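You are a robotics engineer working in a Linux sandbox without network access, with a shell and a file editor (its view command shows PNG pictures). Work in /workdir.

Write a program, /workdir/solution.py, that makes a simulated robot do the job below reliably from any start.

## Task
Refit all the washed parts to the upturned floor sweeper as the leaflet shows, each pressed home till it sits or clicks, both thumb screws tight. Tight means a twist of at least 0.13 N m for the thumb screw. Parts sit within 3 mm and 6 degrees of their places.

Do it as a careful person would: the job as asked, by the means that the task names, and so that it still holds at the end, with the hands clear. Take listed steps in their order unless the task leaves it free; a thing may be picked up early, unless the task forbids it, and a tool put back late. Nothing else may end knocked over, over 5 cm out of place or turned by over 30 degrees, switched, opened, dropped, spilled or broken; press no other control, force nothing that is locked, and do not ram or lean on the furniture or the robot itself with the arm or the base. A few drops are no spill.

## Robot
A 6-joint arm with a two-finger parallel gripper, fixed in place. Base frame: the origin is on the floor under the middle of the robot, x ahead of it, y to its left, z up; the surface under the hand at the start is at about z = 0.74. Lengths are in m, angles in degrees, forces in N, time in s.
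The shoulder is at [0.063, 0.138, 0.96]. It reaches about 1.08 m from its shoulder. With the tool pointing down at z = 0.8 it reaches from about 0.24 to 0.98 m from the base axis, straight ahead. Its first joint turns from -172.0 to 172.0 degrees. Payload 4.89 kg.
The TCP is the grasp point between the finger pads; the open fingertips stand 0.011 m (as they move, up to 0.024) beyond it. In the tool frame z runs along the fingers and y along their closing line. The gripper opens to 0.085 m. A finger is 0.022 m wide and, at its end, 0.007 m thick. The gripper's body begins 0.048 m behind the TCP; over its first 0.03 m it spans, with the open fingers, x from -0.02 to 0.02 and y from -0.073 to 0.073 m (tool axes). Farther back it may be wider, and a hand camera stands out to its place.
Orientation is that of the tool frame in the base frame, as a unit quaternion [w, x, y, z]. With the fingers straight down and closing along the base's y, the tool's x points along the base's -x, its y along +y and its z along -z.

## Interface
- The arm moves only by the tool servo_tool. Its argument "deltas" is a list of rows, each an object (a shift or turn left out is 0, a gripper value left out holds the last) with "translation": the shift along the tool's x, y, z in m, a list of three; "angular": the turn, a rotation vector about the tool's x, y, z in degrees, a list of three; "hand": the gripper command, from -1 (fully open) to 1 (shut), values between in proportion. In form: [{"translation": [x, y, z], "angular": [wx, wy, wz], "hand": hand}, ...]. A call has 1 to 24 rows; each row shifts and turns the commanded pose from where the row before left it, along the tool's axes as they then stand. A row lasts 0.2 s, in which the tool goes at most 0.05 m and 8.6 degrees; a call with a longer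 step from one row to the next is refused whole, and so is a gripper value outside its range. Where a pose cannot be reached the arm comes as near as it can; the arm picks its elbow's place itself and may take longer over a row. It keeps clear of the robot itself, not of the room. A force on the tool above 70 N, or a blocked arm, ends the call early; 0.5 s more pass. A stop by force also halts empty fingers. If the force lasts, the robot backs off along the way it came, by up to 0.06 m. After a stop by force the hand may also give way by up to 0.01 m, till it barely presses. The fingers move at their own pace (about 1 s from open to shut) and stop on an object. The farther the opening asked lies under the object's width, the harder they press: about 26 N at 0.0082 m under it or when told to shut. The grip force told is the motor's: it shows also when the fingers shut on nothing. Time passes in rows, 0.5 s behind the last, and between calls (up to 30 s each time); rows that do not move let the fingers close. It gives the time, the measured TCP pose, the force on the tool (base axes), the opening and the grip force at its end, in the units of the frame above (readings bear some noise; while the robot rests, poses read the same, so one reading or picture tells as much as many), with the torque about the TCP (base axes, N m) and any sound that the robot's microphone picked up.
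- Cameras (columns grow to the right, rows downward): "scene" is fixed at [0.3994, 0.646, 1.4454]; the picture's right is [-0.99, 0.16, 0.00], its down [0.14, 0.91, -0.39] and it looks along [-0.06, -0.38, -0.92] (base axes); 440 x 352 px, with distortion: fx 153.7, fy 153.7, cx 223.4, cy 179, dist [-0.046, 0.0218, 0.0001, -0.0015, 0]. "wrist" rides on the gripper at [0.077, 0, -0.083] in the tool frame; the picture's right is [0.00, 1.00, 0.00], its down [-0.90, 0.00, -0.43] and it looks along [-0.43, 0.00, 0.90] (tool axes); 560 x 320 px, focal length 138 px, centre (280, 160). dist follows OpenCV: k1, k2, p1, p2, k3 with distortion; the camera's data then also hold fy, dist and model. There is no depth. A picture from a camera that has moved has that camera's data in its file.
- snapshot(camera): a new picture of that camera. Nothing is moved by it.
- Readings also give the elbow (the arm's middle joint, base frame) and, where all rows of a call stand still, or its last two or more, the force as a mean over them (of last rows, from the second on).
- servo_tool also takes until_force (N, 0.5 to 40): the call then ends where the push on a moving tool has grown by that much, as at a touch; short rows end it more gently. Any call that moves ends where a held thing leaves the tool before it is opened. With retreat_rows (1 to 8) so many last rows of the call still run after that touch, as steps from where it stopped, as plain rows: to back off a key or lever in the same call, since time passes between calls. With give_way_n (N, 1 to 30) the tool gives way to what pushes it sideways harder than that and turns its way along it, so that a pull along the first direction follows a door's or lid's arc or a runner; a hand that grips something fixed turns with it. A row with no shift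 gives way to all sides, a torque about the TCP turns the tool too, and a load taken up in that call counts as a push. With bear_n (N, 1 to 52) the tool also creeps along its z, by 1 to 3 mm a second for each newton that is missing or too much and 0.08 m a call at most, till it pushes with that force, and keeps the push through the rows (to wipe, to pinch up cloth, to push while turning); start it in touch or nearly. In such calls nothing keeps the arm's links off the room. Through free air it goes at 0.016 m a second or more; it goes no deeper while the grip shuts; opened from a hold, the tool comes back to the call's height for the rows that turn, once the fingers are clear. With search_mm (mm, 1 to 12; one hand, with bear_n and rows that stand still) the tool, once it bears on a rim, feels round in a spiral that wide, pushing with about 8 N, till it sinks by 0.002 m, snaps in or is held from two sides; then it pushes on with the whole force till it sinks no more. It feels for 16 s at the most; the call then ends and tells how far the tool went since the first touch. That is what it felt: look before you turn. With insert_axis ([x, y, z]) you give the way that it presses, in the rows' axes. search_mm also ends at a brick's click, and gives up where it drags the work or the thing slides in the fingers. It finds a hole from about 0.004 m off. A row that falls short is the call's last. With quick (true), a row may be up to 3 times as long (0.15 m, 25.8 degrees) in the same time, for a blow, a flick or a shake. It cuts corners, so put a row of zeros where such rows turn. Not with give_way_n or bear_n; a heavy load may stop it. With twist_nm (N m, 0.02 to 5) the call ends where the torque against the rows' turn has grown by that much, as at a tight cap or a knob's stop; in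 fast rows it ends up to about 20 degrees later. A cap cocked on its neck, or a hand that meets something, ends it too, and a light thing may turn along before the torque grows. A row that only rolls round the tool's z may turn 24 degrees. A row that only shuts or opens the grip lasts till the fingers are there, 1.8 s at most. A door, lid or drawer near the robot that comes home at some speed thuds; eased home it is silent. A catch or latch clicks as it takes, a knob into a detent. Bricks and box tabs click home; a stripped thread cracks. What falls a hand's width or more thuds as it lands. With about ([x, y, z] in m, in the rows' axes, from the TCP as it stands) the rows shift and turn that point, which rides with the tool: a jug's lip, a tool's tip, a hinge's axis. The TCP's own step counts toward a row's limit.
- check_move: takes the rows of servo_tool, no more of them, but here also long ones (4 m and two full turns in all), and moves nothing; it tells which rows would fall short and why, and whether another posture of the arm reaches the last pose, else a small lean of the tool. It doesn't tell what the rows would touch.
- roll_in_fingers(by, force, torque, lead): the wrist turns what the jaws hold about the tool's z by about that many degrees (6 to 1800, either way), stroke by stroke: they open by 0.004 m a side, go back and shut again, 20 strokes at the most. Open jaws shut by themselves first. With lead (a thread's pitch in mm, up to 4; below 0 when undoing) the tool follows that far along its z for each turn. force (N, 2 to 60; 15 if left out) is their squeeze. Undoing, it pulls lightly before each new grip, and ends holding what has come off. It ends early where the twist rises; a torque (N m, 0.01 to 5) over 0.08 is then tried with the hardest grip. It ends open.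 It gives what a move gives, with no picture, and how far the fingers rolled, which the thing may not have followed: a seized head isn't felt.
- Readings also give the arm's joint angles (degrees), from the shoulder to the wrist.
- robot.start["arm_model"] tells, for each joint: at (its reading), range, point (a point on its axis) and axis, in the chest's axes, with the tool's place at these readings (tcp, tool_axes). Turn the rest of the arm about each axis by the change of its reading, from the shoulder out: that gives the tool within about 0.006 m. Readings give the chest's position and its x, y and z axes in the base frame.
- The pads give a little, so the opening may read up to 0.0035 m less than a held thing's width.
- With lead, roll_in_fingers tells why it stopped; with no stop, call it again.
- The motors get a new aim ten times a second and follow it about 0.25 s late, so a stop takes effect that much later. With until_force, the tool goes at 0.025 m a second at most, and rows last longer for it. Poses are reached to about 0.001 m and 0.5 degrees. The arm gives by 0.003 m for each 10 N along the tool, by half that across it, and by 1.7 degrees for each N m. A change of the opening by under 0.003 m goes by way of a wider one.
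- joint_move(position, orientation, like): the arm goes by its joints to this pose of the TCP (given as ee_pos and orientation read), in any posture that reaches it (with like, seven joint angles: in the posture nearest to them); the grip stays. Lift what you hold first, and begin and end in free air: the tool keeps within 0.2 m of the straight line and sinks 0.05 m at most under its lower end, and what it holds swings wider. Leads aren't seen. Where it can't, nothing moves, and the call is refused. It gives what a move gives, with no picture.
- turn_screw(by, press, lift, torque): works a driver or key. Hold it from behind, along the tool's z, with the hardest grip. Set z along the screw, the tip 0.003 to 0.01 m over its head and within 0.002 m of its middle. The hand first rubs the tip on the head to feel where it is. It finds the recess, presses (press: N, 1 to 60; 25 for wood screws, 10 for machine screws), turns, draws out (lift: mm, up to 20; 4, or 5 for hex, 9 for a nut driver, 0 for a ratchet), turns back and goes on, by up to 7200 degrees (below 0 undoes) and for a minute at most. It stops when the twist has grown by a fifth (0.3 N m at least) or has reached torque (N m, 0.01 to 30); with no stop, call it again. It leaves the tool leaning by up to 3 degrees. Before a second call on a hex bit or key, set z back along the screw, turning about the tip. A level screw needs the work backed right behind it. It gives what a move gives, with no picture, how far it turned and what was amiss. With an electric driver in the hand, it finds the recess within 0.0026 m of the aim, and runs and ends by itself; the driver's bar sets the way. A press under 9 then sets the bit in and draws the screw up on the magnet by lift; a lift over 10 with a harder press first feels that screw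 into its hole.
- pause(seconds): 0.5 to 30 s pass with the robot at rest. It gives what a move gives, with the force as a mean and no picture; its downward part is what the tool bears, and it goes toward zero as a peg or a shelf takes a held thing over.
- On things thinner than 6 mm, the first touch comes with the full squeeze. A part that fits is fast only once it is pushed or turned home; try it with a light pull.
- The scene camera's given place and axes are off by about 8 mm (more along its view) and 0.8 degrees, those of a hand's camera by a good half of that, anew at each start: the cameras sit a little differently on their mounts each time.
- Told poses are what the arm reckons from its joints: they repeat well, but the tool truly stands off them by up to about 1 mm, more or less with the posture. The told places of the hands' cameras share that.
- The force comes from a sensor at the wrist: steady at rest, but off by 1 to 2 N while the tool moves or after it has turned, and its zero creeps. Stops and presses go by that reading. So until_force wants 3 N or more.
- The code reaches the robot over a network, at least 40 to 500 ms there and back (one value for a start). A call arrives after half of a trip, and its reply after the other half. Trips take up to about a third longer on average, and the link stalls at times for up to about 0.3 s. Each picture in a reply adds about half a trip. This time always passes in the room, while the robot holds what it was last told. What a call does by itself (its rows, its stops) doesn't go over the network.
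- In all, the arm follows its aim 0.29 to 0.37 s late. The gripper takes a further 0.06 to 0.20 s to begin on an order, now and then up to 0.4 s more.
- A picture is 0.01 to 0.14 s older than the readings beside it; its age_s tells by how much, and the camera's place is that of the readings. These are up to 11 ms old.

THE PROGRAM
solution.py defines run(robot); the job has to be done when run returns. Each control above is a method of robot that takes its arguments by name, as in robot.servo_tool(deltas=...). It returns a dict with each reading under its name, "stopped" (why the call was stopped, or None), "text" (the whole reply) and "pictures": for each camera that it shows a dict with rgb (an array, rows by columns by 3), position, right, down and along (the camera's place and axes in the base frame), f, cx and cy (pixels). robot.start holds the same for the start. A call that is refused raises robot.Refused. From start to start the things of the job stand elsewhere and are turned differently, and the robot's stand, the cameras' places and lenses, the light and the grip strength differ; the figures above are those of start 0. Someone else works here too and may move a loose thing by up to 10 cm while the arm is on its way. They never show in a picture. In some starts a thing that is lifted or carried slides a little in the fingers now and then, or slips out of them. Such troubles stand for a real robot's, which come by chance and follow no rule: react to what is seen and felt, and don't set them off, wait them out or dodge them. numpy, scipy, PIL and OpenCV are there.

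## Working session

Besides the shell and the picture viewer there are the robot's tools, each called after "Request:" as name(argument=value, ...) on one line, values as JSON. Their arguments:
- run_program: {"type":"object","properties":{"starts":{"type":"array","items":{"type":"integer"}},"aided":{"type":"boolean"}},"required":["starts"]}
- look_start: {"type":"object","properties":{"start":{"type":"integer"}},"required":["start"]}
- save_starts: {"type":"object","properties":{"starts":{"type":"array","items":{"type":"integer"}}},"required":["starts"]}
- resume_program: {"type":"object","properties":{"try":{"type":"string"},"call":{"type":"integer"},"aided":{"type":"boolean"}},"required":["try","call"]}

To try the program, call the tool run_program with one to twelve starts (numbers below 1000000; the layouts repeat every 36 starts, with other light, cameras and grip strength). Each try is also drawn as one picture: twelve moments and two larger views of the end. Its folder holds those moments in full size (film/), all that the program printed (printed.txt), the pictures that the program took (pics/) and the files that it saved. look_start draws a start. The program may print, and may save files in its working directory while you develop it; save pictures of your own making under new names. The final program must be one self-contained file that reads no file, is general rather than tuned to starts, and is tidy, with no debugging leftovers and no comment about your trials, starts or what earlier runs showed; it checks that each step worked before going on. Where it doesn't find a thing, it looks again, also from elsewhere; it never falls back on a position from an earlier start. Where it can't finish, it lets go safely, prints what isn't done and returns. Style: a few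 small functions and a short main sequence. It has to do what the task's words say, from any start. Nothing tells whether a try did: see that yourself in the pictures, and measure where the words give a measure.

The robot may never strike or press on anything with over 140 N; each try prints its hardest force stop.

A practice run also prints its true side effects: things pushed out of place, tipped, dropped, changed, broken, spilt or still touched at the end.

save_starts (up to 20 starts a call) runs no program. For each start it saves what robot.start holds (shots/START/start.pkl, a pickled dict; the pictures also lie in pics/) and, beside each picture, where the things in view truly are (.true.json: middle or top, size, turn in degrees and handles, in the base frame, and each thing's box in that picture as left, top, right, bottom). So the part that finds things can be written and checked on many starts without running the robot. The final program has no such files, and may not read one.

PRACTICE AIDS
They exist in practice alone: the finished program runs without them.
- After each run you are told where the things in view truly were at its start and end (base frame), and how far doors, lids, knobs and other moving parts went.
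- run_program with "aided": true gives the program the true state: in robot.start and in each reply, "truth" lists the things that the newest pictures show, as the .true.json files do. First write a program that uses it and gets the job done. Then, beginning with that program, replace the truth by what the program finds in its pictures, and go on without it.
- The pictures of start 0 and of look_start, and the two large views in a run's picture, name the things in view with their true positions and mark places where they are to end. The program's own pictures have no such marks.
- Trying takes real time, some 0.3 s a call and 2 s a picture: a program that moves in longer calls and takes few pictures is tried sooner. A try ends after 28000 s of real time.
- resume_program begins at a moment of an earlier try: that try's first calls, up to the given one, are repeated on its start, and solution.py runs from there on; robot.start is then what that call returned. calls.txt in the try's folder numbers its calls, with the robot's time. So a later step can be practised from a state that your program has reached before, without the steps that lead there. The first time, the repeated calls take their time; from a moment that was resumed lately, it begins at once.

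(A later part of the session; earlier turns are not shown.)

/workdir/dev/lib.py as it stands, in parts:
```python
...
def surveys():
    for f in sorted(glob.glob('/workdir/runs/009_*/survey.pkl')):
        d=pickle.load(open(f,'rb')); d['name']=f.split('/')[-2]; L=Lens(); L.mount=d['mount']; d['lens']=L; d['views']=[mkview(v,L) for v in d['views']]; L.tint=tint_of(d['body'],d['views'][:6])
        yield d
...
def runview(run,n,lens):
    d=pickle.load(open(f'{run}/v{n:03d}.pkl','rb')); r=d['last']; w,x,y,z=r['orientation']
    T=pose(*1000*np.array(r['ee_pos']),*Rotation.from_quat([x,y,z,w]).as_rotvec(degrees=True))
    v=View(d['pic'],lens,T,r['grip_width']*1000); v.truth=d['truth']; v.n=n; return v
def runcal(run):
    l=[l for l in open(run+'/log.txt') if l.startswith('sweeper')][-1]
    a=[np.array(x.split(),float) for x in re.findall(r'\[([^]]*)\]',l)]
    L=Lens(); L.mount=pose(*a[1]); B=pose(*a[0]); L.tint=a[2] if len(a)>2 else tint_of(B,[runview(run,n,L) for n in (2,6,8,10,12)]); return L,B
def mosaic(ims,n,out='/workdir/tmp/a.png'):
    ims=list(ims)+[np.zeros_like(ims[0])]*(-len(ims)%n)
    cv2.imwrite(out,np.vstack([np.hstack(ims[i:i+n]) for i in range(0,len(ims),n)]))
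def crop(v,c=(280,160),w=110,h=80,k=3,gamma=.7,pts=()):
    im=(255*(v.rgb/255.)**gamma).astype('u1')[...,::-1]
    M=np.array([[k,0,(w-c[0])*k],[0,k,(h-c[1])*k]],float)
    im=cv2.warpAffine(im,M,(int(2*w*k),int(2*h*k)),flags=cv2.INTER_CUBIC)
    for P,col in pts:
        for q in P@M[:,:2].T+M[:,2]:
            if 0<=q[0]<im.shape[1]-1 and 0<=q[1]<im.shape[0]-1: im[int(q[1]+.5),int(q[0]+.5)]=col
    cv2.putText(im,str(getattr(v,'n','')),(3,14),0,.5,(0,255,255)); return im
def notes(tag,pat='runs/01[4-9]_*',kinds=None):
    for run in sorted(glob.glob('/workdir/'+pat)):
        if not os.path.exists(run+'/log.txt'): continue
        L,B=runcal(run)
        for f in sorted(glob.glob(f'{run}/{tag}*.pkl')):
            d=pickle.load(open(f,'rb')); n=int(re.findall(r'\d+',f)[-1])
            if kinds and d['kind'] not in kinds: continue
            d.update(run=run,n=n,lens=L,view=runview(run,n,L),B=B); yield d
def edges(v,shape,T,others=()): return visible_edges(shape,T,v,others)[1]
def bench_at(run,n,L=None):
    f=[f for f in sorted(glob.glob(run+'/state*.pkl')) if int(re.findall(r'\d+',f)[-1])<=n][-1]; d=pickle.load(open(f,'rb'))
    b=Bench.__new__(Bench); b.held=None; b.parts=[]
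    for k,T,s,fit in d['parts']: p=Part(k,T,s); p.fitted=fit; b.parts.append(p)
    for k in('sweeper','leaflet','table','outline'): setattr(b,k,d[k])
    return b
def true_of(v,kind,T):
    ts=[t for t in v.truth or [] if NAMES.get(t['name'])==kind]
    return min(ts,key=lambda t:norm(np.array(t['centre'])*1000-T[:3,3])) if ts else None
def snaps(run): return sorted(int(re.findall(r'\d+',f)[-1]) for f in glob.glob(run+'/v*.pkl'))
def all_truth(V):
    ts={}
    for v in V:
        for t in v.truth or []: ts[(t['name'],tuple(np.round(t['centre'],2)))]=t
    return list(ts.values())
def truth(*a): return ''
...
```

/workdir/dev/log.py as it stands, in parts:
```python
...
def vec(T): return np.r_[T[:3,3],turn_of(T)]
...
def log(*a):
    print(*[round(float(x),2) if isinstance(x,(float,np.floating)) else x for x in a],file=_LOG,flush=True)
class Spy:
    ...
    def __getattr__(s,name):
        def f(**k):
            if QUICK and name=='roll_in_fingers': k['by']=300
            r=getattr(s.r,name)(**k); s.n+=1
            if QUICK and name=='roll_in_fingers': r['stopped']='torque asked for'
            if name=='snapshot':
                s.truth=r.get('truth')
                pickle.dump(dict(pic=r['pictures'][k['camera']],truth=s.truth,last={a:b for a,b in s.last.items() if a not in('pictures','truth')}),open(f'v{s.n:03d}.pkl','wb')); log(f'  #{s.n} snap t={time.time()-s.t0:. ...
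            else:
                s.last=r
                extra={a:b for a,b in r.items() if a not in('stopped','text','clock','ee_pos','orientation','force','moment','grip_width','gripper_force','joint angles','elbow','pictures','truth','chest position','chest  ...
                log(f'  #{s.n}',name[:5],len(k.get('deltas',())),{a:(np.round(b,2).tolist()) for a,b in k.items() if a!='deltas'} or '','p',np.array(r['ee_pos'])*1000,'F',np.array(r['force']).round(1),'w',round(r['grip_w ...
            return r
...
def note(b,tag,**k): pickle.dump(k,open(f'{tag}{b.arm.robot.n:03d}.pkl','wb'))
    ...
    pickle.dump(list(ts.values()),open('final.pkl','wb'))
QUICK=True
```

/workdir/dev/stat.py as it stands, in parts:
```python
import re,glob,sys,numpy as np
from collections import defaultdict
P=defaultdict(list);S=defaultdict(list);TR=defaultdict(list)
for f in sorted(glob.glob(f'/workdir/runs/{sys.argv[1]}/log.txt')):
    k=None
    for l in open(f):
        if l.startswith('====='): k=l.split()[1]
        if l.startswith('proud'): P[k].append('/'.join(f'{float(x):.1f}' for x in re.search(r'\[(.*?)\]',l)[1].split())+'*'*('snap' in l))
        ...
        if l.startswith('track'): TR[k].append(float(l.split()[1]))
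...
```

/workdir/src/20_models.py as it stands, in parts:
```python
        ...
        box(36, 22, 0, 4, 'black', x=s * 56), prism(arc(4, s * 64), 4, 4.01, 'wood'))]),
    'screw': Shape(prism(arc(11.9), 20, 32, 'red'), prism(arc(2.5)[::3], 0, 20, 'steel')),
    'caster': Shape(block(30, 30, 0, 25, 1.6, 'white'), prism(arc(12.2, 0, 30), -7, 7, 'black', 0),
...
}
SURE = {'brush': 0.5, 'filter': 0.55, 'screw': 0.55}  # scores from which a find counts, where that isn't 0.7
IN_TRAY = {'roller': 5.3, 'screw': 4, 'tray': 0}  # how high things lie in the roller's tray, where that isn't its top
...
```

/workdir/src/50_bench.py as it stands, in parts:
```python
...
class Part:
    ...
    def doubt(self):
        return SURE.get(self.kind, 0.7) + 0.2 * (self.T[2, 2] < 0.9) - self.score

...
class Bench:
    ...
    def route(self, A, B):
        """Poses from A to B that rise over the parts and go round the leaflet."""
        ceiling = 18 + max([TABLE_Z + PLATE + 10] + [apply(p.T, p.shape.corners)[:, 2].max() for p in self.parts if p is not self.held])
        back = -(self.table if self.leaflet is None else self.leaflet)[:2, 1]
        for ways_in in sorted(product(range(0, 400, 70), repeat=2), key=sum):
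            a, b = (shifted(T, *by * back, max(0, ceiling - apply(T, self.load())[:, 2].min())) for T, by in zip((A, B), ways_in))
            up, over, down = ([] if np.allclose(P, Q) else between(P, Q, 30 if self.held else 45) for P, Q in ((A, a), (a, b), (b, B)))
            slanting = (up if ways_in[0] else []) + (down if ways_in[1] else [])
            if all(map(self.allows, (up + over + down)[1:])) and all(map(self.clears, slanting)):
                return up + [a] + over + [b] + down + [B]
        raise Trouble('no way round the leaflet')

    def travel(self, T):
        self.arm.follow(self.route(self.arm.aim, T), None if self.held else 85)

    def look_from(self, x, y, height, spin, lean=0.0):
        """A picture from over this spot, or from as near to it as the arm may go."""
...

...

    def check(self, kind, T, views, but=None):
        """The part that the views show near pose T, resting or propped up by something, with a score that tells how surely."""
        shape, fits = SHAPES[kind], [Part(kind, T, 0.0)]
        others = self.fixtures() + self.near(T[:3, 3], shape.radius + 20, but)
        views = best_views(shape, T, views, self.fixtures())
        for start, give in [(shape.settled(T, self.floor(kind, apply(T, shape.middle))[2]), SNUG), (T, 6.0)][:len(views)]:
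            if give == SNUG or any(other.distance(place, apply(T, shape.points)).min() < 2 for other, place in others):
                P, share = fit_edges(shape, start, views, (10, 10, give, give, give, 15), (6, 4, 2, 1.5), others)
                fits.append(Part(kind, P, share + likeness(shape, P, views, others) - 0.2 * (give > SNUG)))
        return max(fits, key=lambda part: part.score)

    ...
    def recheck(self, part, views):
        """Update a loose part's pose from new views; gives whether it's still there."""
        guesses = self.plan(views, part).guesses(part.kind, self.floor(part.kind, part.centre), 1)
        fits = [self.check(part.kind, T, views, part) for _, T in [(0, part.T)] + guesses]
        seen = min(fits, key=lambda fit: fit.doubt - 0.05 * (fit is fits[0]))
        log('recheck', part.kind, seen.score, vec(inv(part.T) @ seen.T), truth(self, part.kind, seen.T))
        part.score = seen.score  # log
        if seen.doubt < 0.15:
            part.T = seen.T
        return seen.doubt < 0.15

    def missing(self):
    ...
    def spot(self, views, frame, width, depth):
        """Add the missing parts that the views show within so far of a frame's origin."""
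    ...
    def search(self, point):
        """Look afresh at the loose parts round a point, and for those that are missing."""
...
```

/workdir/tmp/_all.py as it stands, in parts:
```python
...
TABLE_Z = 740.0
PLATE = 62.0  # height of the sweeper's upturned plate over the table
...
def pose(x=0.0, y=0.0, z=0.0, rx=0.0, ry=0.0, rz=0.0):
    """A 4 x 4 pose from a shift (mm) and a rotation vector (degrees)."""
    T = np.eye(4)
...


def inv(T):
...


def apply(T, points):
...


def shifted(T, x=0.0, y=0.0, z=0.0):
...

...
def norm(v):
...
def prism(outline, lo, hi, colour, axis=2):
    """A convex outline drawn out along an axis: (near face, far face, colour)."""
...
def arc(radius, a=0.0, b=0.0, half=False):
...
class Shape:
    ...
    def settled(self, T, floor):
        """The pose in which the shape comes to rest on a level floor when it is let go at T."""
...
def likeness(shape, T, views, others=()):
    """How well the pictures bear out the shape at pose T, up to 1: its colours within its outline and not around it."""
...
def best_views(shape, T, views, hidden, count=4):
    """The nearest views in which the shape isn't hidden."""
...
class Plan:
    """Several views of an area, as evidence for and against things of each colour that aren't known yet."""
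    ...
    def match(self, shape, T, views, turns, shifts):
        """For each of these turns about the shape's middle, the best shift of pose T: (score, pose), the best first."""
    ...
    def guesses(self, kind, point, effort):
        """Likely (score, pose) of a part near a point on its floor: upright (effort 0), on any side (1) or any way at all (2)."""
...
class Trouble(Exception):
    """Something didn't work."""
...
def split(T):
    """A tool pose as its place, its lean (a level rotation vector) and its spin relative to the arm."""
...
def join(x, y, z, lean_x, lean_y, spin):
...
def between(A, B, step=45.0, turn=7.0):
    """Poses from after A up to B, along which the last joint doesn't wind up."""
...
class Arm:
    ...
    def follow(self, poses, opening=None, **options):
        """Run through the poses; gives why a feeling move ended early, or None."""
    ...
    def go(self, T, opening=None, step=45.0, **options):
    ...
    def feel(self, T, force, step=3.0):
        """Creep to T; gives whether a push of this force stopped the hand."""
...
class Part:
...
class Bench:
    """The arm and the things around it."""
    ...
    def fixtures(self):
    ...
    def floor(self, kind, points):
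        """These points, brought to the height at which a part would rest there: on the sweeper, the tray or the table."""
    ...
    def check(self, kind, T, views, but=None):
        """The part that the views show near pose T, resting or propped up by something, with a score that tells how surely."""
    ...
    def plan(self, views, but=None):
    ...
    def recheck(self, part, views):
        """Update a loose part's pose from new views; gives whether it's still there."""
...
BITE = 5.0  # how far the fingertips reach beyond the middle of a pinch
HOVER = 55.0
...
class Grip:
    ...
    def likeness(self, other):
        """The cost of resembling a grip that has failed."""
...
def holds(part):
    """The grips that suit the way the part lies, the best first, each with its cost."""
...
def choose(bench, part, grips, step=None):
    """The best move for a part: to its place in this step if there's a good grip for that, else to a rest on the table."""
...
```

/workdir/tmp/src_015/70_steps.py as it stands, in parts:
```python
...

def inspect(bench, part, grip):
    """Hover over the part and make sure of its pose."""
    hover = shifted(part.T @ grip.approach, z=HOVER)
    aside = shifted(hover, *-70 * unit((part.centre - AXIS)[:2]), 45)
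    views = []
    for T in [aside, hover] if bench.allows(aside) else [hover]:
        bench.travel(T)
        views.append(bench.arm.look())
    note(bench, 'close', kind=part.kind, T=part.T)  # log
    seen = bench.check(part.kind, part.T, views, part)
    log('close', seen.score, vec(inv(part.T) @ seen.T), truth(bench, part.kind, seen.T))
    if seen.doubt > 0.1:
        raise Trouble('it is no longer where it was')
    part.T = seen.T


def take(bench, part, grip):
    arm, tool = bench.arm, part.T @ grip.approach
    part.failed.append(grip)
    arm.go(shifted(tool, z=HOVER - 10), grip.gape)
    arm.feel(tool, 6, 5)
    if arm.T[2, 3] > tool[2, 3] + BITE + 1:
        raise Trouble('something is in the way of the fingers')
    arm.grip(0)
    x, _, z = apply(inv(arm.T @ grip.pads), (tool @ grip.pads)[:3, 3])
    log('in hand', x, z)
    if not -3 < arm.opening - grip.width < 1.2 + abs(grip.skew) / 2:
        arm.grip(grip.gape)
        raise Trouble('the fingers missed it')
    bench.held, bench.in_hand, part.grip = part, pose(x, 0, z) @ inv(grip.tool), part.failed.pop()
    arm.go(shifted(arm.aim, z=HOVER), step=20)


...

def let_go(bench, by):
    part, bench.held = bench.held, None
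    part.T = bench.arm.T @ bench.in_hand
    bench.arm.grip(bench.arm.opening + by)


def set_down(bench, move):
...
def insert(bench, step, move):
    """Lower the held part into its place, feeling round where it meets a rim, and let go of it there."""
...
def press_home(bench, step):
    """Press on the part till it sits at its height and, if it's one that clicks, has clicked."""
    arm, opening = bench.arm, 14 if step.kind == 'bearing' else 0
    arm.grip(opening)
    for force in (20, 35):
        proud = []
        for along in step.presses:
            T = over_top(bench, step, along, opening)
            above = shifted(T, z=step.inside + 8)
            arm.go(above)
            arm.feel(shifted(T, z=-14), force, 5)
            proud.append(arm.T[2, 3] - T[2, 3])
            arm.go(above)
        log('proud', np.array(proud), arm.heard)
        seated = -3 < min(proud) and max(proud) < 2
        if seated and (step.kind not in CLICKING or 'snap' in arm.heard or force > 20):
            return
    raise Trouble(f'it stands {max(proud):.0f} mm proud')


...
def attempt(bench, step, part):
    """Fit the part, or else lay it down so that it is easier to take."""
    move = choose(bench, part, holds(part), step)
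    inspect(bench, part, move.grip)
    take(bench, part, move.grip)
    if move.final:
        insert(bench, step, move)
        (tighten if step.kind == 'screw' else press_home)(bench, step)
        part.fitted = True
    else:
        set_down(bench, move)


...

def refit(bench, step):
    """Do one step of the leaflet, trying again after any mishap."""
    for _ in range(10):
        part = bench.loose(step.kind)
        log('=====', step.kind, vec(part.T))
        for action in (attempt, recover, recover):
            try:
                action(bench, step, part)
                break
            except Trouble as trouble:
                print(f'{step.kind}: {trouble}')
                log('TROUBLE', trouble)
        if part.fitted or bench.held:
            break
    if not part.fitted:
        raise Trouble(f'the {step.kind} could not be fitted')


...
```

View /workdir/tmp/a.png

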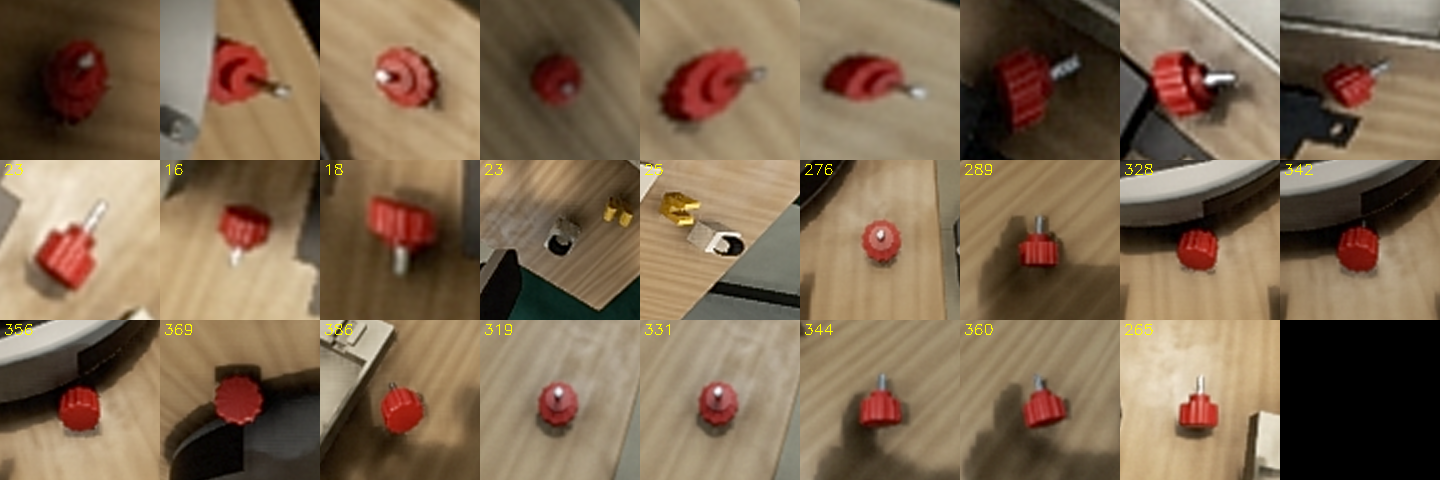

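```bash
cd /workdir && cat > tmp/e.py <<'P'
from dev.sub import *
sub('20_models.py',"prism(arc(2.5)[::3], 0, 20, 'steel'))","prism(arc(6.5)[::2], 13, 20, 'red'), prism(arc(2.5)[::3], 0, 13, 'steel'))")
sub('20_models.py',"'screw': 0.55}","'screw': 0.55, 'wiper': 0.8}")
sub('70_steps.py',"""    seen = bench.check(part.kind, part.T, views, part)
    log('close', seen.score, vec(inv(part.T) @ seen.T), truth(bench, part.kind, seen.T))
    if seen.doubt > 0.1:
        raise Trouble('it is no longer where it was')
    part.T = seen.T
""","""    if not bench.recheck(part, views):
        raise Trouble('it is no longer where it was')
""")
P
./py tmp/e.py; cat > dev/t_close.py <<'P'
from dev.lib import *
# re-run the inspect fit on logged close views; print errors against truth
from collections import defaultdict
res=defaultdict(list); t0=time.time()
for run in sorted(glob.glob('runs/'+sys.argv[2]))[int(sys.argv[1])::2]:
  for d in notes('close',run,sys.argv[3:]):
    v=d['view']; k=d['kind']; n=d['n']
    V=[runview(run,m,d['lens']) for m in snaps(run) if n-3<=m<n]+[v]
    t=true_of(v,k,d['T'])
    if not t or norm(np.array(t['centre'])*1000-d['T'][:3,3])>45: continue
    b=bench_at(run,n); me=min([p for p in b.parts if p.kind==k and not p.fitted],key=lambda p:norm(p.T[:3,3]-d['T'][:3,3]),default=Part(k,d['T']))
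    me.T=d['T']; b.recheck(me,V); o=odd(me,[t])
    res[run[-7:]].append((norm(err(me,[t])[0]),me.score,o and o+f' #{n}'))
for r,l in res.items(): print(r,f'mean {np.mean([x[0] for x in l]):.1f} score {np.mean([x[1] for x in l]):.2f}',*[x[2] for x in l])
print('s each',round((time.time()-t0)/sum(map(len,res.values())),1))
P
./two dev/t_close.py '015_*'; ./two dev/t_survey.py old | grep screw
```

```text
_start1 mean 2.4 score 0.93 | bearing 1.02 [ 1 -1 0] y0 t-90 #71 | roller 0.71 [0 2 4] y0 t-1 #135 | roller 0.88 [1 2 2] y0 t-2 #150 | roller 0.89 [0 1 6] y1 t1 #180 | roller 0.89 [0 1 6] y1 t1 #194 | roller 0.81 [0 2 3] y0 t0 #239 
start12 mean 1.2 score 1.27 | cup 0.83 [ 3 -1 0] y0 t0 #162 
start18 mean 1.4 score 1.15 | screw 0.80 [-1 1 0] y0 t-0 #319 | screw 0.82 [-1 0 0] y0 t-0 #331 
_start5 mean 1.6 score 0.99 | filter 0.65 [-3 -4 0] y1 t0 #177 | filter 0.68 [3 3 0] y0 t0 #240
s each 0.6
start11 mean 2.7 score 1.17 | screw 1.51 [ 3 -9 -7] y0 t-62 #328 | screw 1.11 [ 5 -4 6] y0 t3 #342 | screw 1.32 [ 6 -10 -7] y0 t-62 #356 | screw 1.43 [ 0 -1 2] y0 t3 #369 | screw 0.74 [-1 -3 2] y0 t28 #386 
start16 mean 1.4 score 1.25 | roller 1.10 [-1 2 3] y-0 t-3 #78 
_start3 mean 1.7 score 1.29 | wheel 1.47 [-1 -2 1] y0 t0 #429 
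_start8 mean 1.1 score 1.16 | filter 0.85 [ 0 -2 -1] y7 t0 #208 | caster 1.32 [ 1 -3 0] y-1 t0 #305 
s each 0.6
009_start11 30 [] | roller 1.01 [-2 0 5] y0 t0 | screw 0.79 [-2 -3 9] y0 t-115
009_start18 24 [] | screw 1.13 [0 6 4] y0 t-115 
009_start30 21 [] | screw 1.05 [4 5 0] y0 t0 
```

```bash
cd /workdir && cat > dev/t_att.py <<'P'
from dev.lib import *
def show(tag,b,me,V,t):
    k=me.kind; sh=me.shape; plan=b.plan(V,me); out=[]
    for s,T in plan.guesses(k,b.floor(k,me.centre),1):
        p=b.check(k,T,V,me); W=best_views(sh,p.T,V,b.fixtures()); l=likeness(sh,p.T,W,b.fixtures()); e,y,ti=err(p,[t])
        m=plan.match(sh,p.T,W[:3],[(0,0,0)],np.zeros((1,3)))[0][0]
        out.append(f"{'*' if abs(ti)<10 and norm(e)<7 else ''}{np.degrees(np.arccos(p.T[2,2].clip(-1,1))):.0f}°:{s:.0f}>{m:.0f} e{p.score-l:.2f} l{l:.2f}")
    print(tag,k,t['tilt'],' | '.join(out))
for d in notes('close','runs/015_*',['screw','bearing']):
    v=d['view']; k=d['kind']; n=d['n']; run=d['run']; t=true_of(v,k,d['T'])
    if not t or (t['tilt']<20 and n%7): continue
    V=[runview(run,m,d['lens']) for m in snaps(run) if n-3<=m<n]+[v]
    b=bench_at(run,n); me=min([p for p in b.parts if p.kind==k and not p.fitted],key=lambda p:norm(p.T[:3,3]-d['T'][:3,3])); me.T=d['T']
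    show(f'{run[-2:]}#{n}',b,me,V,t)
for d in surveys():
    for t in all_truth(d['views']):
        if t['name']=='thumb screw' and t['tilt']>20:
            b=Bench.__new__(Bench); b.sweeper=d['body']; b.leaflet=d['leaf']; b.parts=[]
            show(d['name'],b,Part('screw',pose(*np.array(t['centre'])*1000)),d['views'],t)
P
./py dev/t_att.py
```

```text
t1#71 bearing 90 0°:120>110 e0.50 l0.52 | 180°:113>102 e0.56 l0.49 | *90°:121>112 e0.65 l0.52 | 90°:128>68 e0.40 l0.35
11#276 screw 180 0°:4>-0 e0.38 l0.33 | *180°:11>11 e0.57 l0.44 | 90°:7>4 e0.37 l0.29 | 65°:7>4 e0.42 l0.30
11#289 screw 91 0°:46>41 e0.41 l0.57 | 180°:50>47 e0.20 l0.51 | *90°:63>56 e0.54 l0.70 | 65°:59>58 e0.49 l0.68
11#328 screw 62 0°:47>42 e0.76 l0.75 | 180°:44>32 e0.28 l0.35 | 90°:49>47 e0.36 l0.60 | 65°:59>50 e0.61 l0.69
11#342 screw 62 0°:29>0 e0.00 l0.00 | 180°:27>22 e0.27 l0.41 | 90°:38>29 e0.48 l0.61 | 65°:39>33 e0.42 l0.69
11#356 screw 62 0°:38>33 e0.65 l0.67 | 180°:34>22 e0.33 l0.33 | 90°:46>44 e0.39 l0.70 | *65°:45>38 e0.53 l0.66
11#369 screw 62 90°:120>103 e0.31 l0.54 | *65°:122>116 e0.70 l0.73
11#386 screw 62 0°:21>0 e0.00 l0.00 | 180°:19>19 e0.17 l0.51 | 90°:26>0 e0.00 l0.00 | 65°:25>0 e0.00 l0.00
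12#287 screw 0 *0°:108>107 e0.77 l0.81 | 65°:95>92 e0.31 l0.60
18#70 bearing 0 *0°:141>136 e0.53 l0.69 | 180°:126>124 e0.55 l0.67 | 90°:133>133 e0.45 l0.65
18#319 screw 180 0°:0>0 e0.00 l0.00 | 180°:0>0 e0.00 l0.00 | 90°:1>0 e0.00 l0.00 | 65°:1>0 e0.00 l0.00
18#331 screw 180 0°:0>0 e0.00 l0.00 | 180°:0>0 e0.00 l0.00 | 90°:4>0 e0.00 l0.00 | 65°:0>0 e0.00 l0.00
18#344 screw 91 0°:20>0 e0.00 l0.00 | 180°:18>16 e0.27 l0.45 | *90°:28>27 e0.68 l0.74 | 65°:27>26 e0.59 l0.71
18#360 screw 91 0°:21>0 e0.00 l0.00 | 180°:16>15 e0.34 l0.47 | *90°:29>32 e0.70 l0.69 | 65°:26>27 e0.75 l0.65
t8#265 screw 91 0°:23>23 e0.32 l0.55 | 180°:25>24 e0.20 l0.47 | *90°:39>39 e0.75 l0.77 | 65°:36>36 e0.31 l0.68
009_start11 screw 180 *180°:31>47 e0.49 l0.42 | 90°:46>57 e0.28 l0.41 | 65°:46>51 e0.23 l0.46
009_start18 screw 180 *180°:114>111 e0.57 l0.53 | 90°:111>108 e0.31 l0.49 | 65°:112>87 e0.61 l0.53
009_start30 screw 91 *90°:135>133 e0.61 l0.72 | 65°:112>103 e0.43 l0.57
009_start44 screw 91 *90°:188>182 e0.63 l0.70
```

```bash
cd /workdir && cat > tmp/e.py <<'P'
from dev.sub import *
f='50_bench.py'
sub(f,"0.2 * (self.T[2, 2] < 0.9)","0.1 * (self.T[2, 2] < 0.9)")
sub(f,"""        ceiling = 18""","""        if norm(split(A) - split(B)) < 15:
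            return between(A, B) + [B]
        ceiling = 18""")
sub(f,"""        if seen.doubt < 0.15:
            part.T = seen.T
        return seen.doubt < 0.15
""","""        if seen.doubt > (0.4 if self.on_sweeper(seen) else 0.15):
            return False
        part.T = seen.T
        return True
""")
sub(f,"    def check(","""    def on_sweeper(self, part):
        return self.floor(part.kind, part.centre)[2] == TABLE_Z + PLATE

    def check(""")
sub(f,"self.floor(part.kind, part.centre), 1)","self.floor(part.kind, part.centre), 1 + self.on_sweeper(part))")
f='70_steps.py'
between(f,"def inspect(","    note(bench, 'close'",'''def inspect(bench, part, grip):
    """Look at the part from close by and from two sides."""
    x, y, z = bench.floor(part.kind, part.centre)
    spin = np.clip(split(part.T @ grip.approach)[5], -120, 120)
    views = [bench.look_from(x, y, z - TABLE_Z + 115, spin - np.copysign(turn, spin)) for turn in (100, 0)]
''')
between(f,"def take(","def let_go",'''def take(bench, part, move):
    arm, grip, tool = bench.arm, move.grip, part.T @ move.grip.approach
    part.failed.append(grip)
    bench.travel(shifted(tool, z=HOVER), grip.gape)
    arm.feel(tool, 6, 5)
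    if arm.T[2, 3] > tool[2, 3] + BITE + 1:
        raise Trouble('something is in the way of the fingers')
    arm.grip(0)
    x, _, z = apply(inv(arm.T @ grip.pads), (tool @ grip.pads)[:3, 3])
    log('in hand', x, z)
    if arm.opening < 1:
        raise Trouble('the fingers missed it')
    bench.held, bench.in_hand, part.grip = part, pose(x, 0, z) @ inv(grip.tool), grip
    if bench.on_sweeper(part) and arm.feel(shifted(arm.aim, z=25), 12):
        let_go(bench, 4)
        raise Trouble('it is stuck')
    arm.go(shifted(tool, z=HOVER), step=20)
    if move.final and not -3 < arm.opening - grip.width < 1.2:
        raise Trouble('it sits askew in the fingers')
    part.failed.pop()


def carry(bench, T):
    """Bring the held part to pose T."""
    bench.travel(T @ inv(bench.in_hand), None)
    if bench.arm.opening < 1:
        raise Trouble('it slipped out of the fingers')


''')
sub('50_bench.py',"""    def travel(self, T):
        self.arm.follow(self.route(self.arm.aim, T), None if self.held else 85)""","""    def travel(self, T, opening=85):
        self.arm.follow(self.route(self.arm.aim, T), opening)""")
between(f,"    move = choose(bench, part, holds(part), step)\n    inspect","def refit",'''    inspect(bench, part, holds(part)[0][1])
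    move = choose(bench, part, holds(part), None if bench.on_sweeper(part) else step)
    take(bench, part, move)
    if move.final:
        insert(bench, step, move)
        (tighten if step.kind == 'screw' else press_home)(bench, step)
        part.fitted = True
    else:
        set_down(bench, move)


def recover(bench, step, part):
    """After a mishap: put down what is held, draw back and look where things are now."""
    arm = bench.arm
    arm.go(shifted(arm.aim, z=25), step=6)
    if bench.held:
        part.T = arm.T @ bench.in_hand
        if arm.opening > 1:
            set_down(bench, choose(bench, part, [(0, part.grip)]))
        part.T, bench.held = part.shape.settled(part.T, bench.floor(part.kind, part.centre)[2]), None
    bench.search(part.centre)


''')
sub(f,"""            proud.append(arm.T[2, 3] - T[2, 3])
""","""            if arm.T[2, 3] > T[2, 3] + 2 and len(step.presses) == 1:
                arm.follow([arm.aim] * 2, bear_n=force, search_mm=force / 5)
            proud.append(arm.T[2, 3] - T[2, 3])
""")
sub('dev/log.py',"""            r=getattr(s.r,name)(**k); s.n+=1
""","""            drop=name=='servo_tool' and len(k)==1 and len(k['deltas'])>9 and s.last['gripper_force']>10 and s.last['grip_width']>.002 and s.rng.random()<DROP
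            if drop: k['deltas']=k['deltas'][:int(len(k['deltas'])*min(1,s.rng.uniform(.25,1.05)))]+[{'hand':1-(s.last['grip_width']*1000+5)/42.5}]
            r=getattr(s.r,name)(**k); s.n+=1
            if drop: r=s.r.servo_tool(deltas=[{'hand':1}]); s.n+=1; r['stopped']='DROP: left the tool'
""")
sub('dev/log.py',"s.n=0;","s.n=0; s.rng=np.random.default_rng(int(robot.start['pictures']['wrist']['rgb'].sum()));")
sub('dev/log.py',"QUICK=True","QUICK=True; DROP=0.3")
P
./py tmp/e.py && bash build.sh dev/log.py
```

```text
(no output)
```

Request:
run_program(starts=[1,5,22,31], aided=true)

```text
start 1: the program ran to its end; ended at 615 s after 213 calls; force stops 0; side effects: none; picture: runs/016_start1/film.png
truly, at the start (base frame, m): floor sweeper body middle [0.394, 0.401, 0.776], turned -43.0 degrees; roller bearing middle [0.447, 0.856, 0.754], turned 102.0 degrees; roller bearing middle [0.364, 0.823, 0.754], turned 119.0 degrees; brush roller middle [0.16, 0.556, 0.762], turned -45.0 degrees; battery pack middle [0.329, 0.889, 0.758], turned -120.0 degrees; battery cover middle [0.228, 0.605, 0.747], turned -51.0 degrees; pleated filter middle [0.709, 0.109, 0.757], turned 124.0 degrees; pleated filter middle [0.038, 0.662, 0.757], turned -46.0 degrees; wheel unit middle [0.724, 0.3, 0.769], turned -42.0 degrees; corner brush middle [0.228, 0.864, 0.751], turned -46.0 degrees; thumb screw middle [0.238, 0.74, 0.756], turned -120.0 degrees; wheel unit middle [0.789, 0.423, 0.769], turned -54.0 degrees; corner brush middle [0.898, 0.302, 0.751], turned -103.0 degrees; thumb screw middle [0.262, 0.656, 0.756], turned -117.0 degrees; roller guard middle [0.601, 0.083, 0.753], turned 127.0 degrees; wiper strip middle [0.567, 0.231,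 0.753], turned -44.0 degrees
truly, at the end (base frame, m): floor sweeper body middle [0.394, 0.401, 0.776], turned -43.0 degrees; roller bearing middle [0.786, 0.309, 0.748], turned -59.0 degrees; roller bearing middle [0.347, 0.467, 0.786], turned -43.0 degrees; brush roller middle [0.16, 0.556, 0.762], turned -45.0 degrees; battery pack middle [0.329, 0.889, 0.758], turned -120.0 degrees; battery cover middle [0.228, 0.605, 0.747], turned -51.0 degrees; pleated filter middle [0.709, 0.109, 0.757], turned 124.0 degrees; pleated filter middle [0.038, 0.662, 0.757], turned -46.0 degrees; wheel unit middle [0.721, 0.298, 0.77], turned -42.0 degrees; corner brush middle [0.228, 0.864, 0.751], turned -46.0 degrees; thumb screw middle [0.238, 0.74, 0.756], turned -120.0 degrees; wheel unit middle [0.789, 0.423, 0.769], turned -54.0 degrees; corner brush middle [0.898, 0.302, 0.751], turned -103.0 degrees; thumb screw middle [0.262, 0.656, 0.756], turned -117.0 degrees; roller guard middle [0.601, 0.083, 0.753], turned 127.0 degrees; wiper strip middle [0.567, 0.231, 0.753], turned -44.0 degrees
bearing: DROP: left the tool
bearing: DROP: left the tool
bearing: stopped in row 14: the held thing left the tool; the commanded pose is now the measured one
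bearing: DROP: left the tool
bearing: the fingers missed it
bearing: something is in the way of the fingers
bearing: something is in the way of the fingers
bearing: something is in the way of the fingers
bearing: something is in the way of the fingers
Stopped: the bearing could not be fitted. Not fitted: bearing, roller, guard, wiper, cup, battery, filter, filter, lid, cover, screw, screw, caster, wheel, wheel, brush, brush

start 5: the program ran to its end; ended at 399 s after 168 calls; force stops 0; side effects: none; picture: runs/016_start5/film.png
truly, at the start (base frame, m): floor sweeper body middle [0.44, 0.401, 0.776], turned -45.0 degrees; roller bearing middle [0.325, 0.8, 0.754], turned 34.0 degrees; roller bearing middle [0.417, 0.698, 0.754], turned -178.0 degrees; brush roller middle [0.123, 0.789, 0.757], turned -28.0 degrees; battery pack middle [0.36, 0.892, 0.758], turned 144.0 degrees; battery cover middle [0.248, 0.592, 0.747], turned -48.0 degrees; pleated filter middle [0.525, 0.158, 0.757], turned -44.0 degrees; pleated filter middle [0.402, 0.78, 0.757], turned 178.0 degrees; wheel unit middle [0.733, 0.216, 0.769], turned -116.0 degrees; corner brush middle [0.277, 0.683, 0.751], turned -62.0 degrees; thumb screw middle [0.203, 0.435, 0.756], turned -91.0 degrees; wheel unit middle [0.676, 0.322, 0.769], turned -61.0 degrees; corner brush middle [0.774, 0.291, 0.751], turned -79.0 degrees; thumb screw middle [0.178, 0.523, 0.76], turned -140.0 degrees; roller guard middle [0.612, 0.044, 0.753], turned 133.0 degrees; wiper strip middle [0.573, 0.212, 0.753], turned -50.0 degrees
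truly, at the end (base frame, m): floor sweeper body middle [0.44, 0.401, 0.776], turned -45.0 degrees; brush roller middle [0.452, 0.412, 0.79], turned 135.0 degrees; battery pack middle [0.36, 0.893, 0.758], turned 144.0 degrees; battery cover middle [0.248, 0.592, 0.747], turned -48.0 degrees; pleated filter middle [0.525, 0.158, 0.757], turned -44.0 degrees; wheel unit middle [0.733, 0.216, 0.769], turned -116.0 degrees; corner brush middle [0.277, 0.683, 0.751], turned -62.0 degrees; thumb screw middle [0.203, 0.435, 0.756], turned -91.0 degrees; wheel unit middle [0.676, 0.322, 0.769], turned -61.0 degrees; corner brush middle [0.774, 0.291, 0.751], turned -79.0 degrees; thumb screw middle [0.178, 0.523, 0.76], turned -140.0 degrees; roller guard middle [0.451, 0.412, 0.807], turned 135.0 degrees; wiper strip middle [0.484, 0.445, 0.807], turned -45.0 degrees; front caster middle [0.223, 0.799, 0.761], turned 34.0 degrees; dust cup middle [0.511, 0.473, 0.792], turned -45.0 degrees; dust cup lid middle [0.727, 0.107, 0.746], turned 140.0 degrees
Stopped: the rows must be a list of 1 to 24 entries. Not fitted: battery, filter, filter, lid, cover, screw, screw, caster, wheel, wheel, brush, brush

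start 22: the program ran to its end; ended at 890 s after 301 calls; force stops 0; side effects: none; picture: runs/016_start22/film.png
truly, at the start (base frame, m): floor sweeper body middle [0.397, 0.457, 0.776], turned -46.0 degrees; roller bearing middle [0.332, 0.673, 0.754], turned 5.0 degrees; roller bearing middle [0.224, 0.764, 0.754], turned 153.0 degrees; brush roller middle [0.149, 0.594, 0.762], turned -63.0 degrees; battery pack middle [0.323, 0.79, 0.758], turned -175.0 degrees; battery cover middle [0.292, 0.974, 0.747], turned -17.0 degrees; pleated filter middle [0.853, 0.161, 0.757], turned 41.0 degrees; pleated filter middle [0.26, 0.657, 0.757], turned 76.0 degrees; wheel unit middle [0.755, 0.404, 0.769], turned 72.0 degrees; corner brush middle [0.041, 0.811, 0.751], turned -120.0 degrees; thumb screw middle [-0.021, 0.646, 0.756], turned -98.0 degrees; wheel unit middle [0.576, 0.302, 0.769], turned 25.0 degrees; corner brush middle [0.705, 0.335, 0.751], turned -122.0 degrees; thumb screw middle [0.165, 0.752, 0.756], turned 17.0 degrees; roller guard middle [0.524, 0.159, 0.753], turned -38.0 degrees; wiper strip middle [0.562, 0.236, 0.753], turned -47.0 degrees
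truly, at the end (base frame, m): floor sweeper body middle [0.397, 0.457, 0.776], turned -46.0 degrees; brush roller middle [0.409, 0.467, 0.79], turned 133.0 degrees; battery pack middle [0.323, 0.79, 0.758], turned -175.0 degrees; battery cover middle [0.292, 0.974, 0.747], turned -17.0 degrees; pleated filter middle [0.853, 0.161, 0.757], turned 41.0 degrees; pleated filter middle [0.26, 0.657, 0.757], turned 76.0 degrees; wheel unit middle [0.755, 0.404, 0.769], turned 72.0 degrees; corner brush middle [0.041, 0.811, 0.751], turned -120.0 degrees; thumb screw middle [-0.021, 0.646, 0.756], turned -98.0 degrees; wheel unit middle [0.576, 0.302, 0.769], turned 25.0 degrees; corner brush middle [0.705, 0.335, 0.751], turned -122.0 degrees; thumb screw middle [0.165, 0.752, 0.756], turned 17.0 degrees; roller guard middle [0.408, 0.468, 0.807], turned -46.0 degrees; wiper strip middle [0.442, 0.5, 0.807], turned -46.0 degrees; front caster middle [0.053, 0.705, 0.761], turned 50.0 degrees; dust cup middle [0.742, 0.091, 0.762], turned -158.0 degrees
bearing: DROP: left the tool
bearing: DROP: left the tool
cup: no way to hold the cup
cup: no way to hold the cup
cup: no way to hold the cup
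cup: no way to hold the cup
cup: no way to hold the cup
cup: no way to hold the cup
cup: no way to hold the cup
cup: no way to hold the cup
cup: no way to hold the cup
cup: no way to hold the cup
Stopped: the cup could not be fitted. Not fitted: cup, battery, filter, filter, lid, cover, screw, screw, caster, wheel, wheel, brush, brush

start 31: the program crashed; ended at 491 s after 188 calls; force stops 0; side effects: none; picture: runs/016_start31/film.png
truly, at the start (base frame, m): floor sweeper body middle [0.607, 0.151, 0.776], turned -89.0 degrees; roller bearing middle [0.641, 0.336, 0.754], turned 6.0 degrees; roller bearing middle [0.627, 0.447, 0.754], turned 77.0 degrees; brush roller middle [0.488, 0.452, 0.762], turned -94.0 degrees; battery pack middle [0.733, 0.358, 0.758], turned -92.0 degrees; battery cover middle [0.566, 0.432, 0.747], turned -88.0 degrees; pleated filter middle [0.755, -0.342, 0.757], turned -21.0 degrees; pleated filter middle [0.691, 0.575, 0.757], turned 157.0 degrees; wheel unit middle [0.891, -0.269, 0.769], turned -51.0 degrees; corner brush middle [0.546, 0.641, 0.751], turned -112.0 degrees; thumb screw middle [0.625, 0.488, 0.756], turned -173.0 degrees; wheel unit middle [0.578, -0.085, 0.769], turned -124.0 degrees; corner brush middle [0.737, -0.258, 0.751], turned -92.0 degrees; thumb screw middle [0.42, 0.209, 0.756], turned -125.0 degrees; roller guard middle [0.467, -0.119, 0.753], turned -92.0 degrees; wiper strip middle [0.536, -0.333, 0.753], turned 39.0 degrees
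truly, at the end (base frame, m): floor sweeper body middle [0.607, 0.151, 0.776], turned -89.0 degrees; brush roller middle [0.623, 0.152, 0.79], turned -89.0 degrees; battery pack middle [0.733, 0.358, 0.758], turned -92.0 degrees; battery cover middle [0.566, 0.432, 0.747], turned -88.0 degrees; pleated filter middle [0.755, -0.342, 0.757], turned -21.0 degrees; pleated filter middle [0.691, 0.575, 0.757], turned 157.0 degrees; wheel unit middle [0.891, -0.269, 0.769], turned -51.0 degrees; corner brush middle [0.546, 0.641, 0.751], turned -112.0 degrees; thumb screw middle [0.625, 0.488, 0.756], turned -173.0 degrees; wheel unit middle [0.578, -0.085, 0.77], turned -124.0 degrees; corner brush middle [0.737, -0.258, 0.751], turned -92.0 degrees; thumb screw middle [0.42, 0.209, 0.756], turned -125.0 degrees; roller guard middle [0.623, 0.151, 0.807], turned 90.0 degrees; wiper strip middle [0.67, 0.151, 0.808], turned -90.0 degrees; front caster middle [0.839, 0.416, 0.761], turned -120.0 degrees; dust cup middle [0.789, -0.154, 0.762], turned 25.0 degrees
wiper: DROP: left the tool
wiper: DROP: left the tool
wiper: no way to hold the wiper
wiper: the fingers missed it
wiper: the fingers missed it
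Traceback (most recent call last):
  File "solution.py", line 1274, in run
    refit(bench, to_do[0])
    ~~~~~^^^^^^^^^^^^^^^^^
  File "solution.py", line 1245, in refit
    action(bench, step, part)
    ~~~~~~^^^^^^^^^^^^^^^^^^^
  File "solution.py", line 1215, in attempt
    inspect(bench, part, holds(part)[0][1])
                         ~~~~~~~~~~~^^^
IndexError: list index out of range
```

```bash
cd /workdir && cat > sm <<'P'
#!/bin/bash
# sm RUN kind : summary lines about one kind
./lg runs/$1 | awk -v k=$2 '/^=====/{on=($2==k)} /^ #/{n=$1} on&&(/^TROUBLE/||/^proud/||/^grip/||/^slid/||$2==k&&!/^=====/||$3==k){print n,$0}' | sed -E 's/(-?[0-9]+\.[0-9])[0-9]([] ])/\1\2/g; s/-?0\.([] ])/0\1/g; s/; the comm.*//; s/ '$2'//' | cut -c1-150
P
chmod +x sm; ./sm 016_start1 bearing | sed -n 5,34p; echo; ./sm 016_start22 cup | head -3; echo; ./sm 016_start31 wiper
```

```text
#60 recheck 1.3 [0.9 0.9 0 0 0 2.3] TRUE [0.5 -0.8 14.] yaw -0.8 tilt 0 foot -62
#60 grip 176.8 False [0 6.6 28.1 -15.6 -15.6 -89.] [86.9 768.9 740 0 0 180]
#66 TROUBLE DROP: left the tool
#73 recheck 0.0 [0 0 0 0 0 0] TRUE [132.8 2.7 8.] yaw 30.7 tilt 90 foot -62
#73 found 1 1.2 [8.6 811.7 748. -115.1 -22.4 -115.1] TRUE [0 0.2 14.4] yaw 59.3 tilt 90 foot -62
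#77 recheck 1.3 [0 0.5 -0.6 0.0 0 0] TRUE [0 -0.3 15.] yaw 50.1 tilt 90 foot -62
#77 grip 202.4 False [18.1 0 21.4 0 50 0] [86.9 768.9 740 0 0 180]
#90 recheck 1.3 [0.0 1. 0 0 0 0.6] TRUE [0 -0.9 14.] yaw -0.8 tilt 0 foot -62
#90 grip 0.0 True [3.5 0 43.2 0 0 180] [79.5 16. -30 0 0 180]
#96 TROUBLE DROP: left the tool
#104 recheck 0.8 [-4.5 -2.8 -29.1 -15.7 -6.5 -178.2] TRUE [-1.7 0.1 13.7] yaw -0.1 tilt 0 foot -30
#108 recheck 1.0 [-1.2 -1.3 -0.7 -2.7 0.2 -0.7] TRUE [-0.6 0.7 14.5] yaw 0.6 tilt 0 foot -30
#108 grip 159.0 False [0.8 0 43.9 0 10 0] [834.8 233.2 740 0 0 0]
#114 TROUBLE stopped in row 14: the held thing left the tool
#121 recheck 0.0 [0 0 0 0 0 0] TRUE [-47.5 -121.8 8.] yaw 43.7 tilt 90 foot -62
#121 found 1 1.0 [664.3 167.2 748. 18.3 -88.6 18.3] TRUE [0 -0.3 12.5] yaw -46.9 tilt 90 foot -62
#125 recheck 1.0 [0 -0.2 0.0 -0.0 0 0] TRUE [0 -0.1 12.5] yaw -56.5 tilt 90 foot -62
#125 grip 203.4 False [18.1 0 21.4 0 50 0] [834.8 233.2 740 0 0 -90]
#131 TROUBLE DROP: left the tool
#139 recheck 0.0 [0 0 0 0 0 0] TRUE [-87. 37.1 8.] yaw 11.4 tilt 90 foot -62
#139 found 0 1.0 [785.3 304.6 740 0 0 90.5] TRUE [4.3 -0.7 8.] yaw 30.4 tilt 90 foot -62
#144 recheck 0.8 [-1.2 0.0 0 0 0 -2.5] TRUE [5.6 -0.5 8.] yaw 32.9 tilt 90 foot -62
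#144 grip 46.0 True [3.5 0 43.2 0 0 180] [79.5 16. -30 0 0 180]
#147 TROUBLE the fingers missed it
#155 recheck 1.2 [-7.9 -0.1 8. -125.4 -3.8 -125.4] TRUE [0 1.2 13.5] yaw -42.4 tilt 90 foot -62
#159 recheck 1.0 [0 -0.6 -0.1 -2.2 0 0] TRUE [0 1.3 13.7] yaw -0.6 tilt 90 foot -62
#159 grip 265.6 False [17.8 0 36.5 76.0 0 163.1] [834.8 233.2 740 0 0 180]
#161 TROUBLE something is in the way of the fingers
#168 recheck 1.2 [0 0.4 0.0 2.1 0 0] TRUE [0 1.4 13.6] yaw -32.0 tilt 90 foot -62
#172 recheck 1.0 [0 -0.7 -0.1 -2.2 0 0] TRUE [0 1.5 13.8] yaw 20.4 tilt 90 foot -62

#189 recheck 1.0 [-0.1 -0.8 44. 179.9 3.7 0] 
#189 TROUBLE no way to hold the
#196 recheck 1.0 [-0.0 0.4 0 0 0 -0.2] 

#117 recheck 1.0 [0.3 -0.6 0 0 0 -0.2] TRUE [-0.9 -0.8 13.] yaw -0.0 tilt 0 foot -62
#117 grip 0.0 True [0 0 38.2 0 0 0] [0 63. -8. 0 0 180]
#123 TROUBLE DROP: left the tool
#130 recheck 0.9 [6.4 -2.3 0 0 0 3.5] TRUE [-1. -0.3 13.] yaw 0.5 tilt 0 foot -62
#134 recheck 0.8 [-0.2 0.2 0 0 0 0.3] TRUE [-0.8 -0.5 13.] yaw 0.1 tilt 0 foot -62
#134 grip 0.0 True [0 0 38.2 0 0 180] [0 63. -8. 0 0 0]
#141 TROUBLE DROP: left the tool
#148 recheck 0.9 [-0.6 0.6 -6.9 1.8 -0.8 -0.4] TRUE [1.2 -1.1 12.9] yaw 0.2 tilt 0 foot -7
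#152 recheck 0.9 [50.9 -10.9 14.4 2.3 -141.0 -108.0] TRUE [49.2 0.9 12.3] yaw -2.5 tilt 0 foot -7
#152 TROUBLE no way to hold the
#159 recheck 0.9 [-30.9 2.5 45.4 -96.8 -41.5 -32.9] TRUE [31.6 80.5 6.] yaw 43.9 tilt 0 foot -7
#163 recheck 0.9 [-4.3 -2.4 0 0 0 -0.2] TRUE [35.7 83.1 6.] yaw 44.1 tilt 0 foot -7
#163 grip 113.6 False [0 0 25.3 0 0 0] [506.4 -201.2 740 0 0 0]
#166 TROUBLE the fingers missed it
#173 recheck 0.9 [2.7 -3.5 0 0 0 0.5] TRUE [33.8 86.3 6.] yaw 43.5 tilt 0 foot -7
#177 recheck 1.0 [45.2 -0.9 59.6 -125.8 -17.7 -111.9] TRUE [-51.7 -87. 19.3] yaw 27.5 tilt 0 foot -7
#177 grip 217.0 False [7.8 0 24.6 61.5 0 169.1] [704.4 460.5 740 0 0 180]
#181 TROUBLE the fingers missed it
#188 recheck 1.5 [-113.5 66.2 8.3 -46.0 -54.7 -67.3] TRUE [75. 27.6 -145.] yaw 5.2 tilt 0 foot -7
```

```bash
cd /workdir && ./trb 016_start1 6 4 0;./trb 016_start1 7 3 0;./trb 016_start1 8 3 0; ./trb 016_start1 9 3 0; cat > tmp/q.py <<'P'
from dev.lib import *
run='runs/016_start1'; L,B=runcal(run); b=bench_at(run,159); ims=[]
for n in (157,159):
    v=runview(run,n,L); ims.append(crop(v,(280,160),200,140,1.7,.8,[(edges(v,p.shape,p.T),(0,255,255)) for p in b.parts if norm(p.centre-v.tool[:3,3])<300]))
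mosaic(ims,2)
P
./py tmp/q.py
```

```text
recheck bearing 1.03 [-0. -0.64 -0.18 -2.27 0. -0.] TRUE [0. 1.3 13.7] yaw -0.6 tilt 90 foot -62
grip bearing 265.64 False [17.82 -0. 36.52 76.07 -0. 163.14] [834.84 233.2 740. 0. 0. 180.]
 #160 10 p [785.1 331.6 820.6] F [-3.3 -6.5 5.] w 32.7 
 #161 12 {uf6} p [785.4 331.3 781.7] F [0.4 -0.3 -1.6] w 32.7 STOP10 
TROUBLE something is in the way of the fingers
grip bearing 304.02 False [21.68 -0. 31.92 76.07 -0. 163.14] [834.84 233.2 740. -0. -0. -90.]
 #173 10 p [784.4 327.1 824.9] F [0.3 -0.3 -1.2] w 38.3 
 #174 13 {uf6} p [784.9 327.2 785.2] F [0.5 -0.5 0.] w 38.3 STOP11 
TROUBLE something is in the way of the fingers
grip bearing 306.9 False [17.82 -0. 36.52 76.07 -0. 163.14] [834.84 233.2 740. 0. 0. 180.]
 #186 10 p [784.8 331.4 820.7] F [0.8 -0.1 0.2] w 32.0 
 #187 12 {uf6} p [784.5 331.7 779.7] F [-1. 0.1 -0.5] w 32.0 STOP10 
TROUBLE something is in the way of the fingers
grip bearing 329.59 False [21.68 -0. 31.92 76.07 -0. 163.14] [834.84 233.2 740. -0. -0. -90.]
 #199 10 p [785.2 326.9 824.4] F [-0.2 -0.2 0.1] w 38.0 
 #200 12 {uf6} p [784.9 326.5 783.6] F [-0.4 0.4 0.5] w 38.0 STOP10 
TROUBLE something is in the way of the fingers
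```

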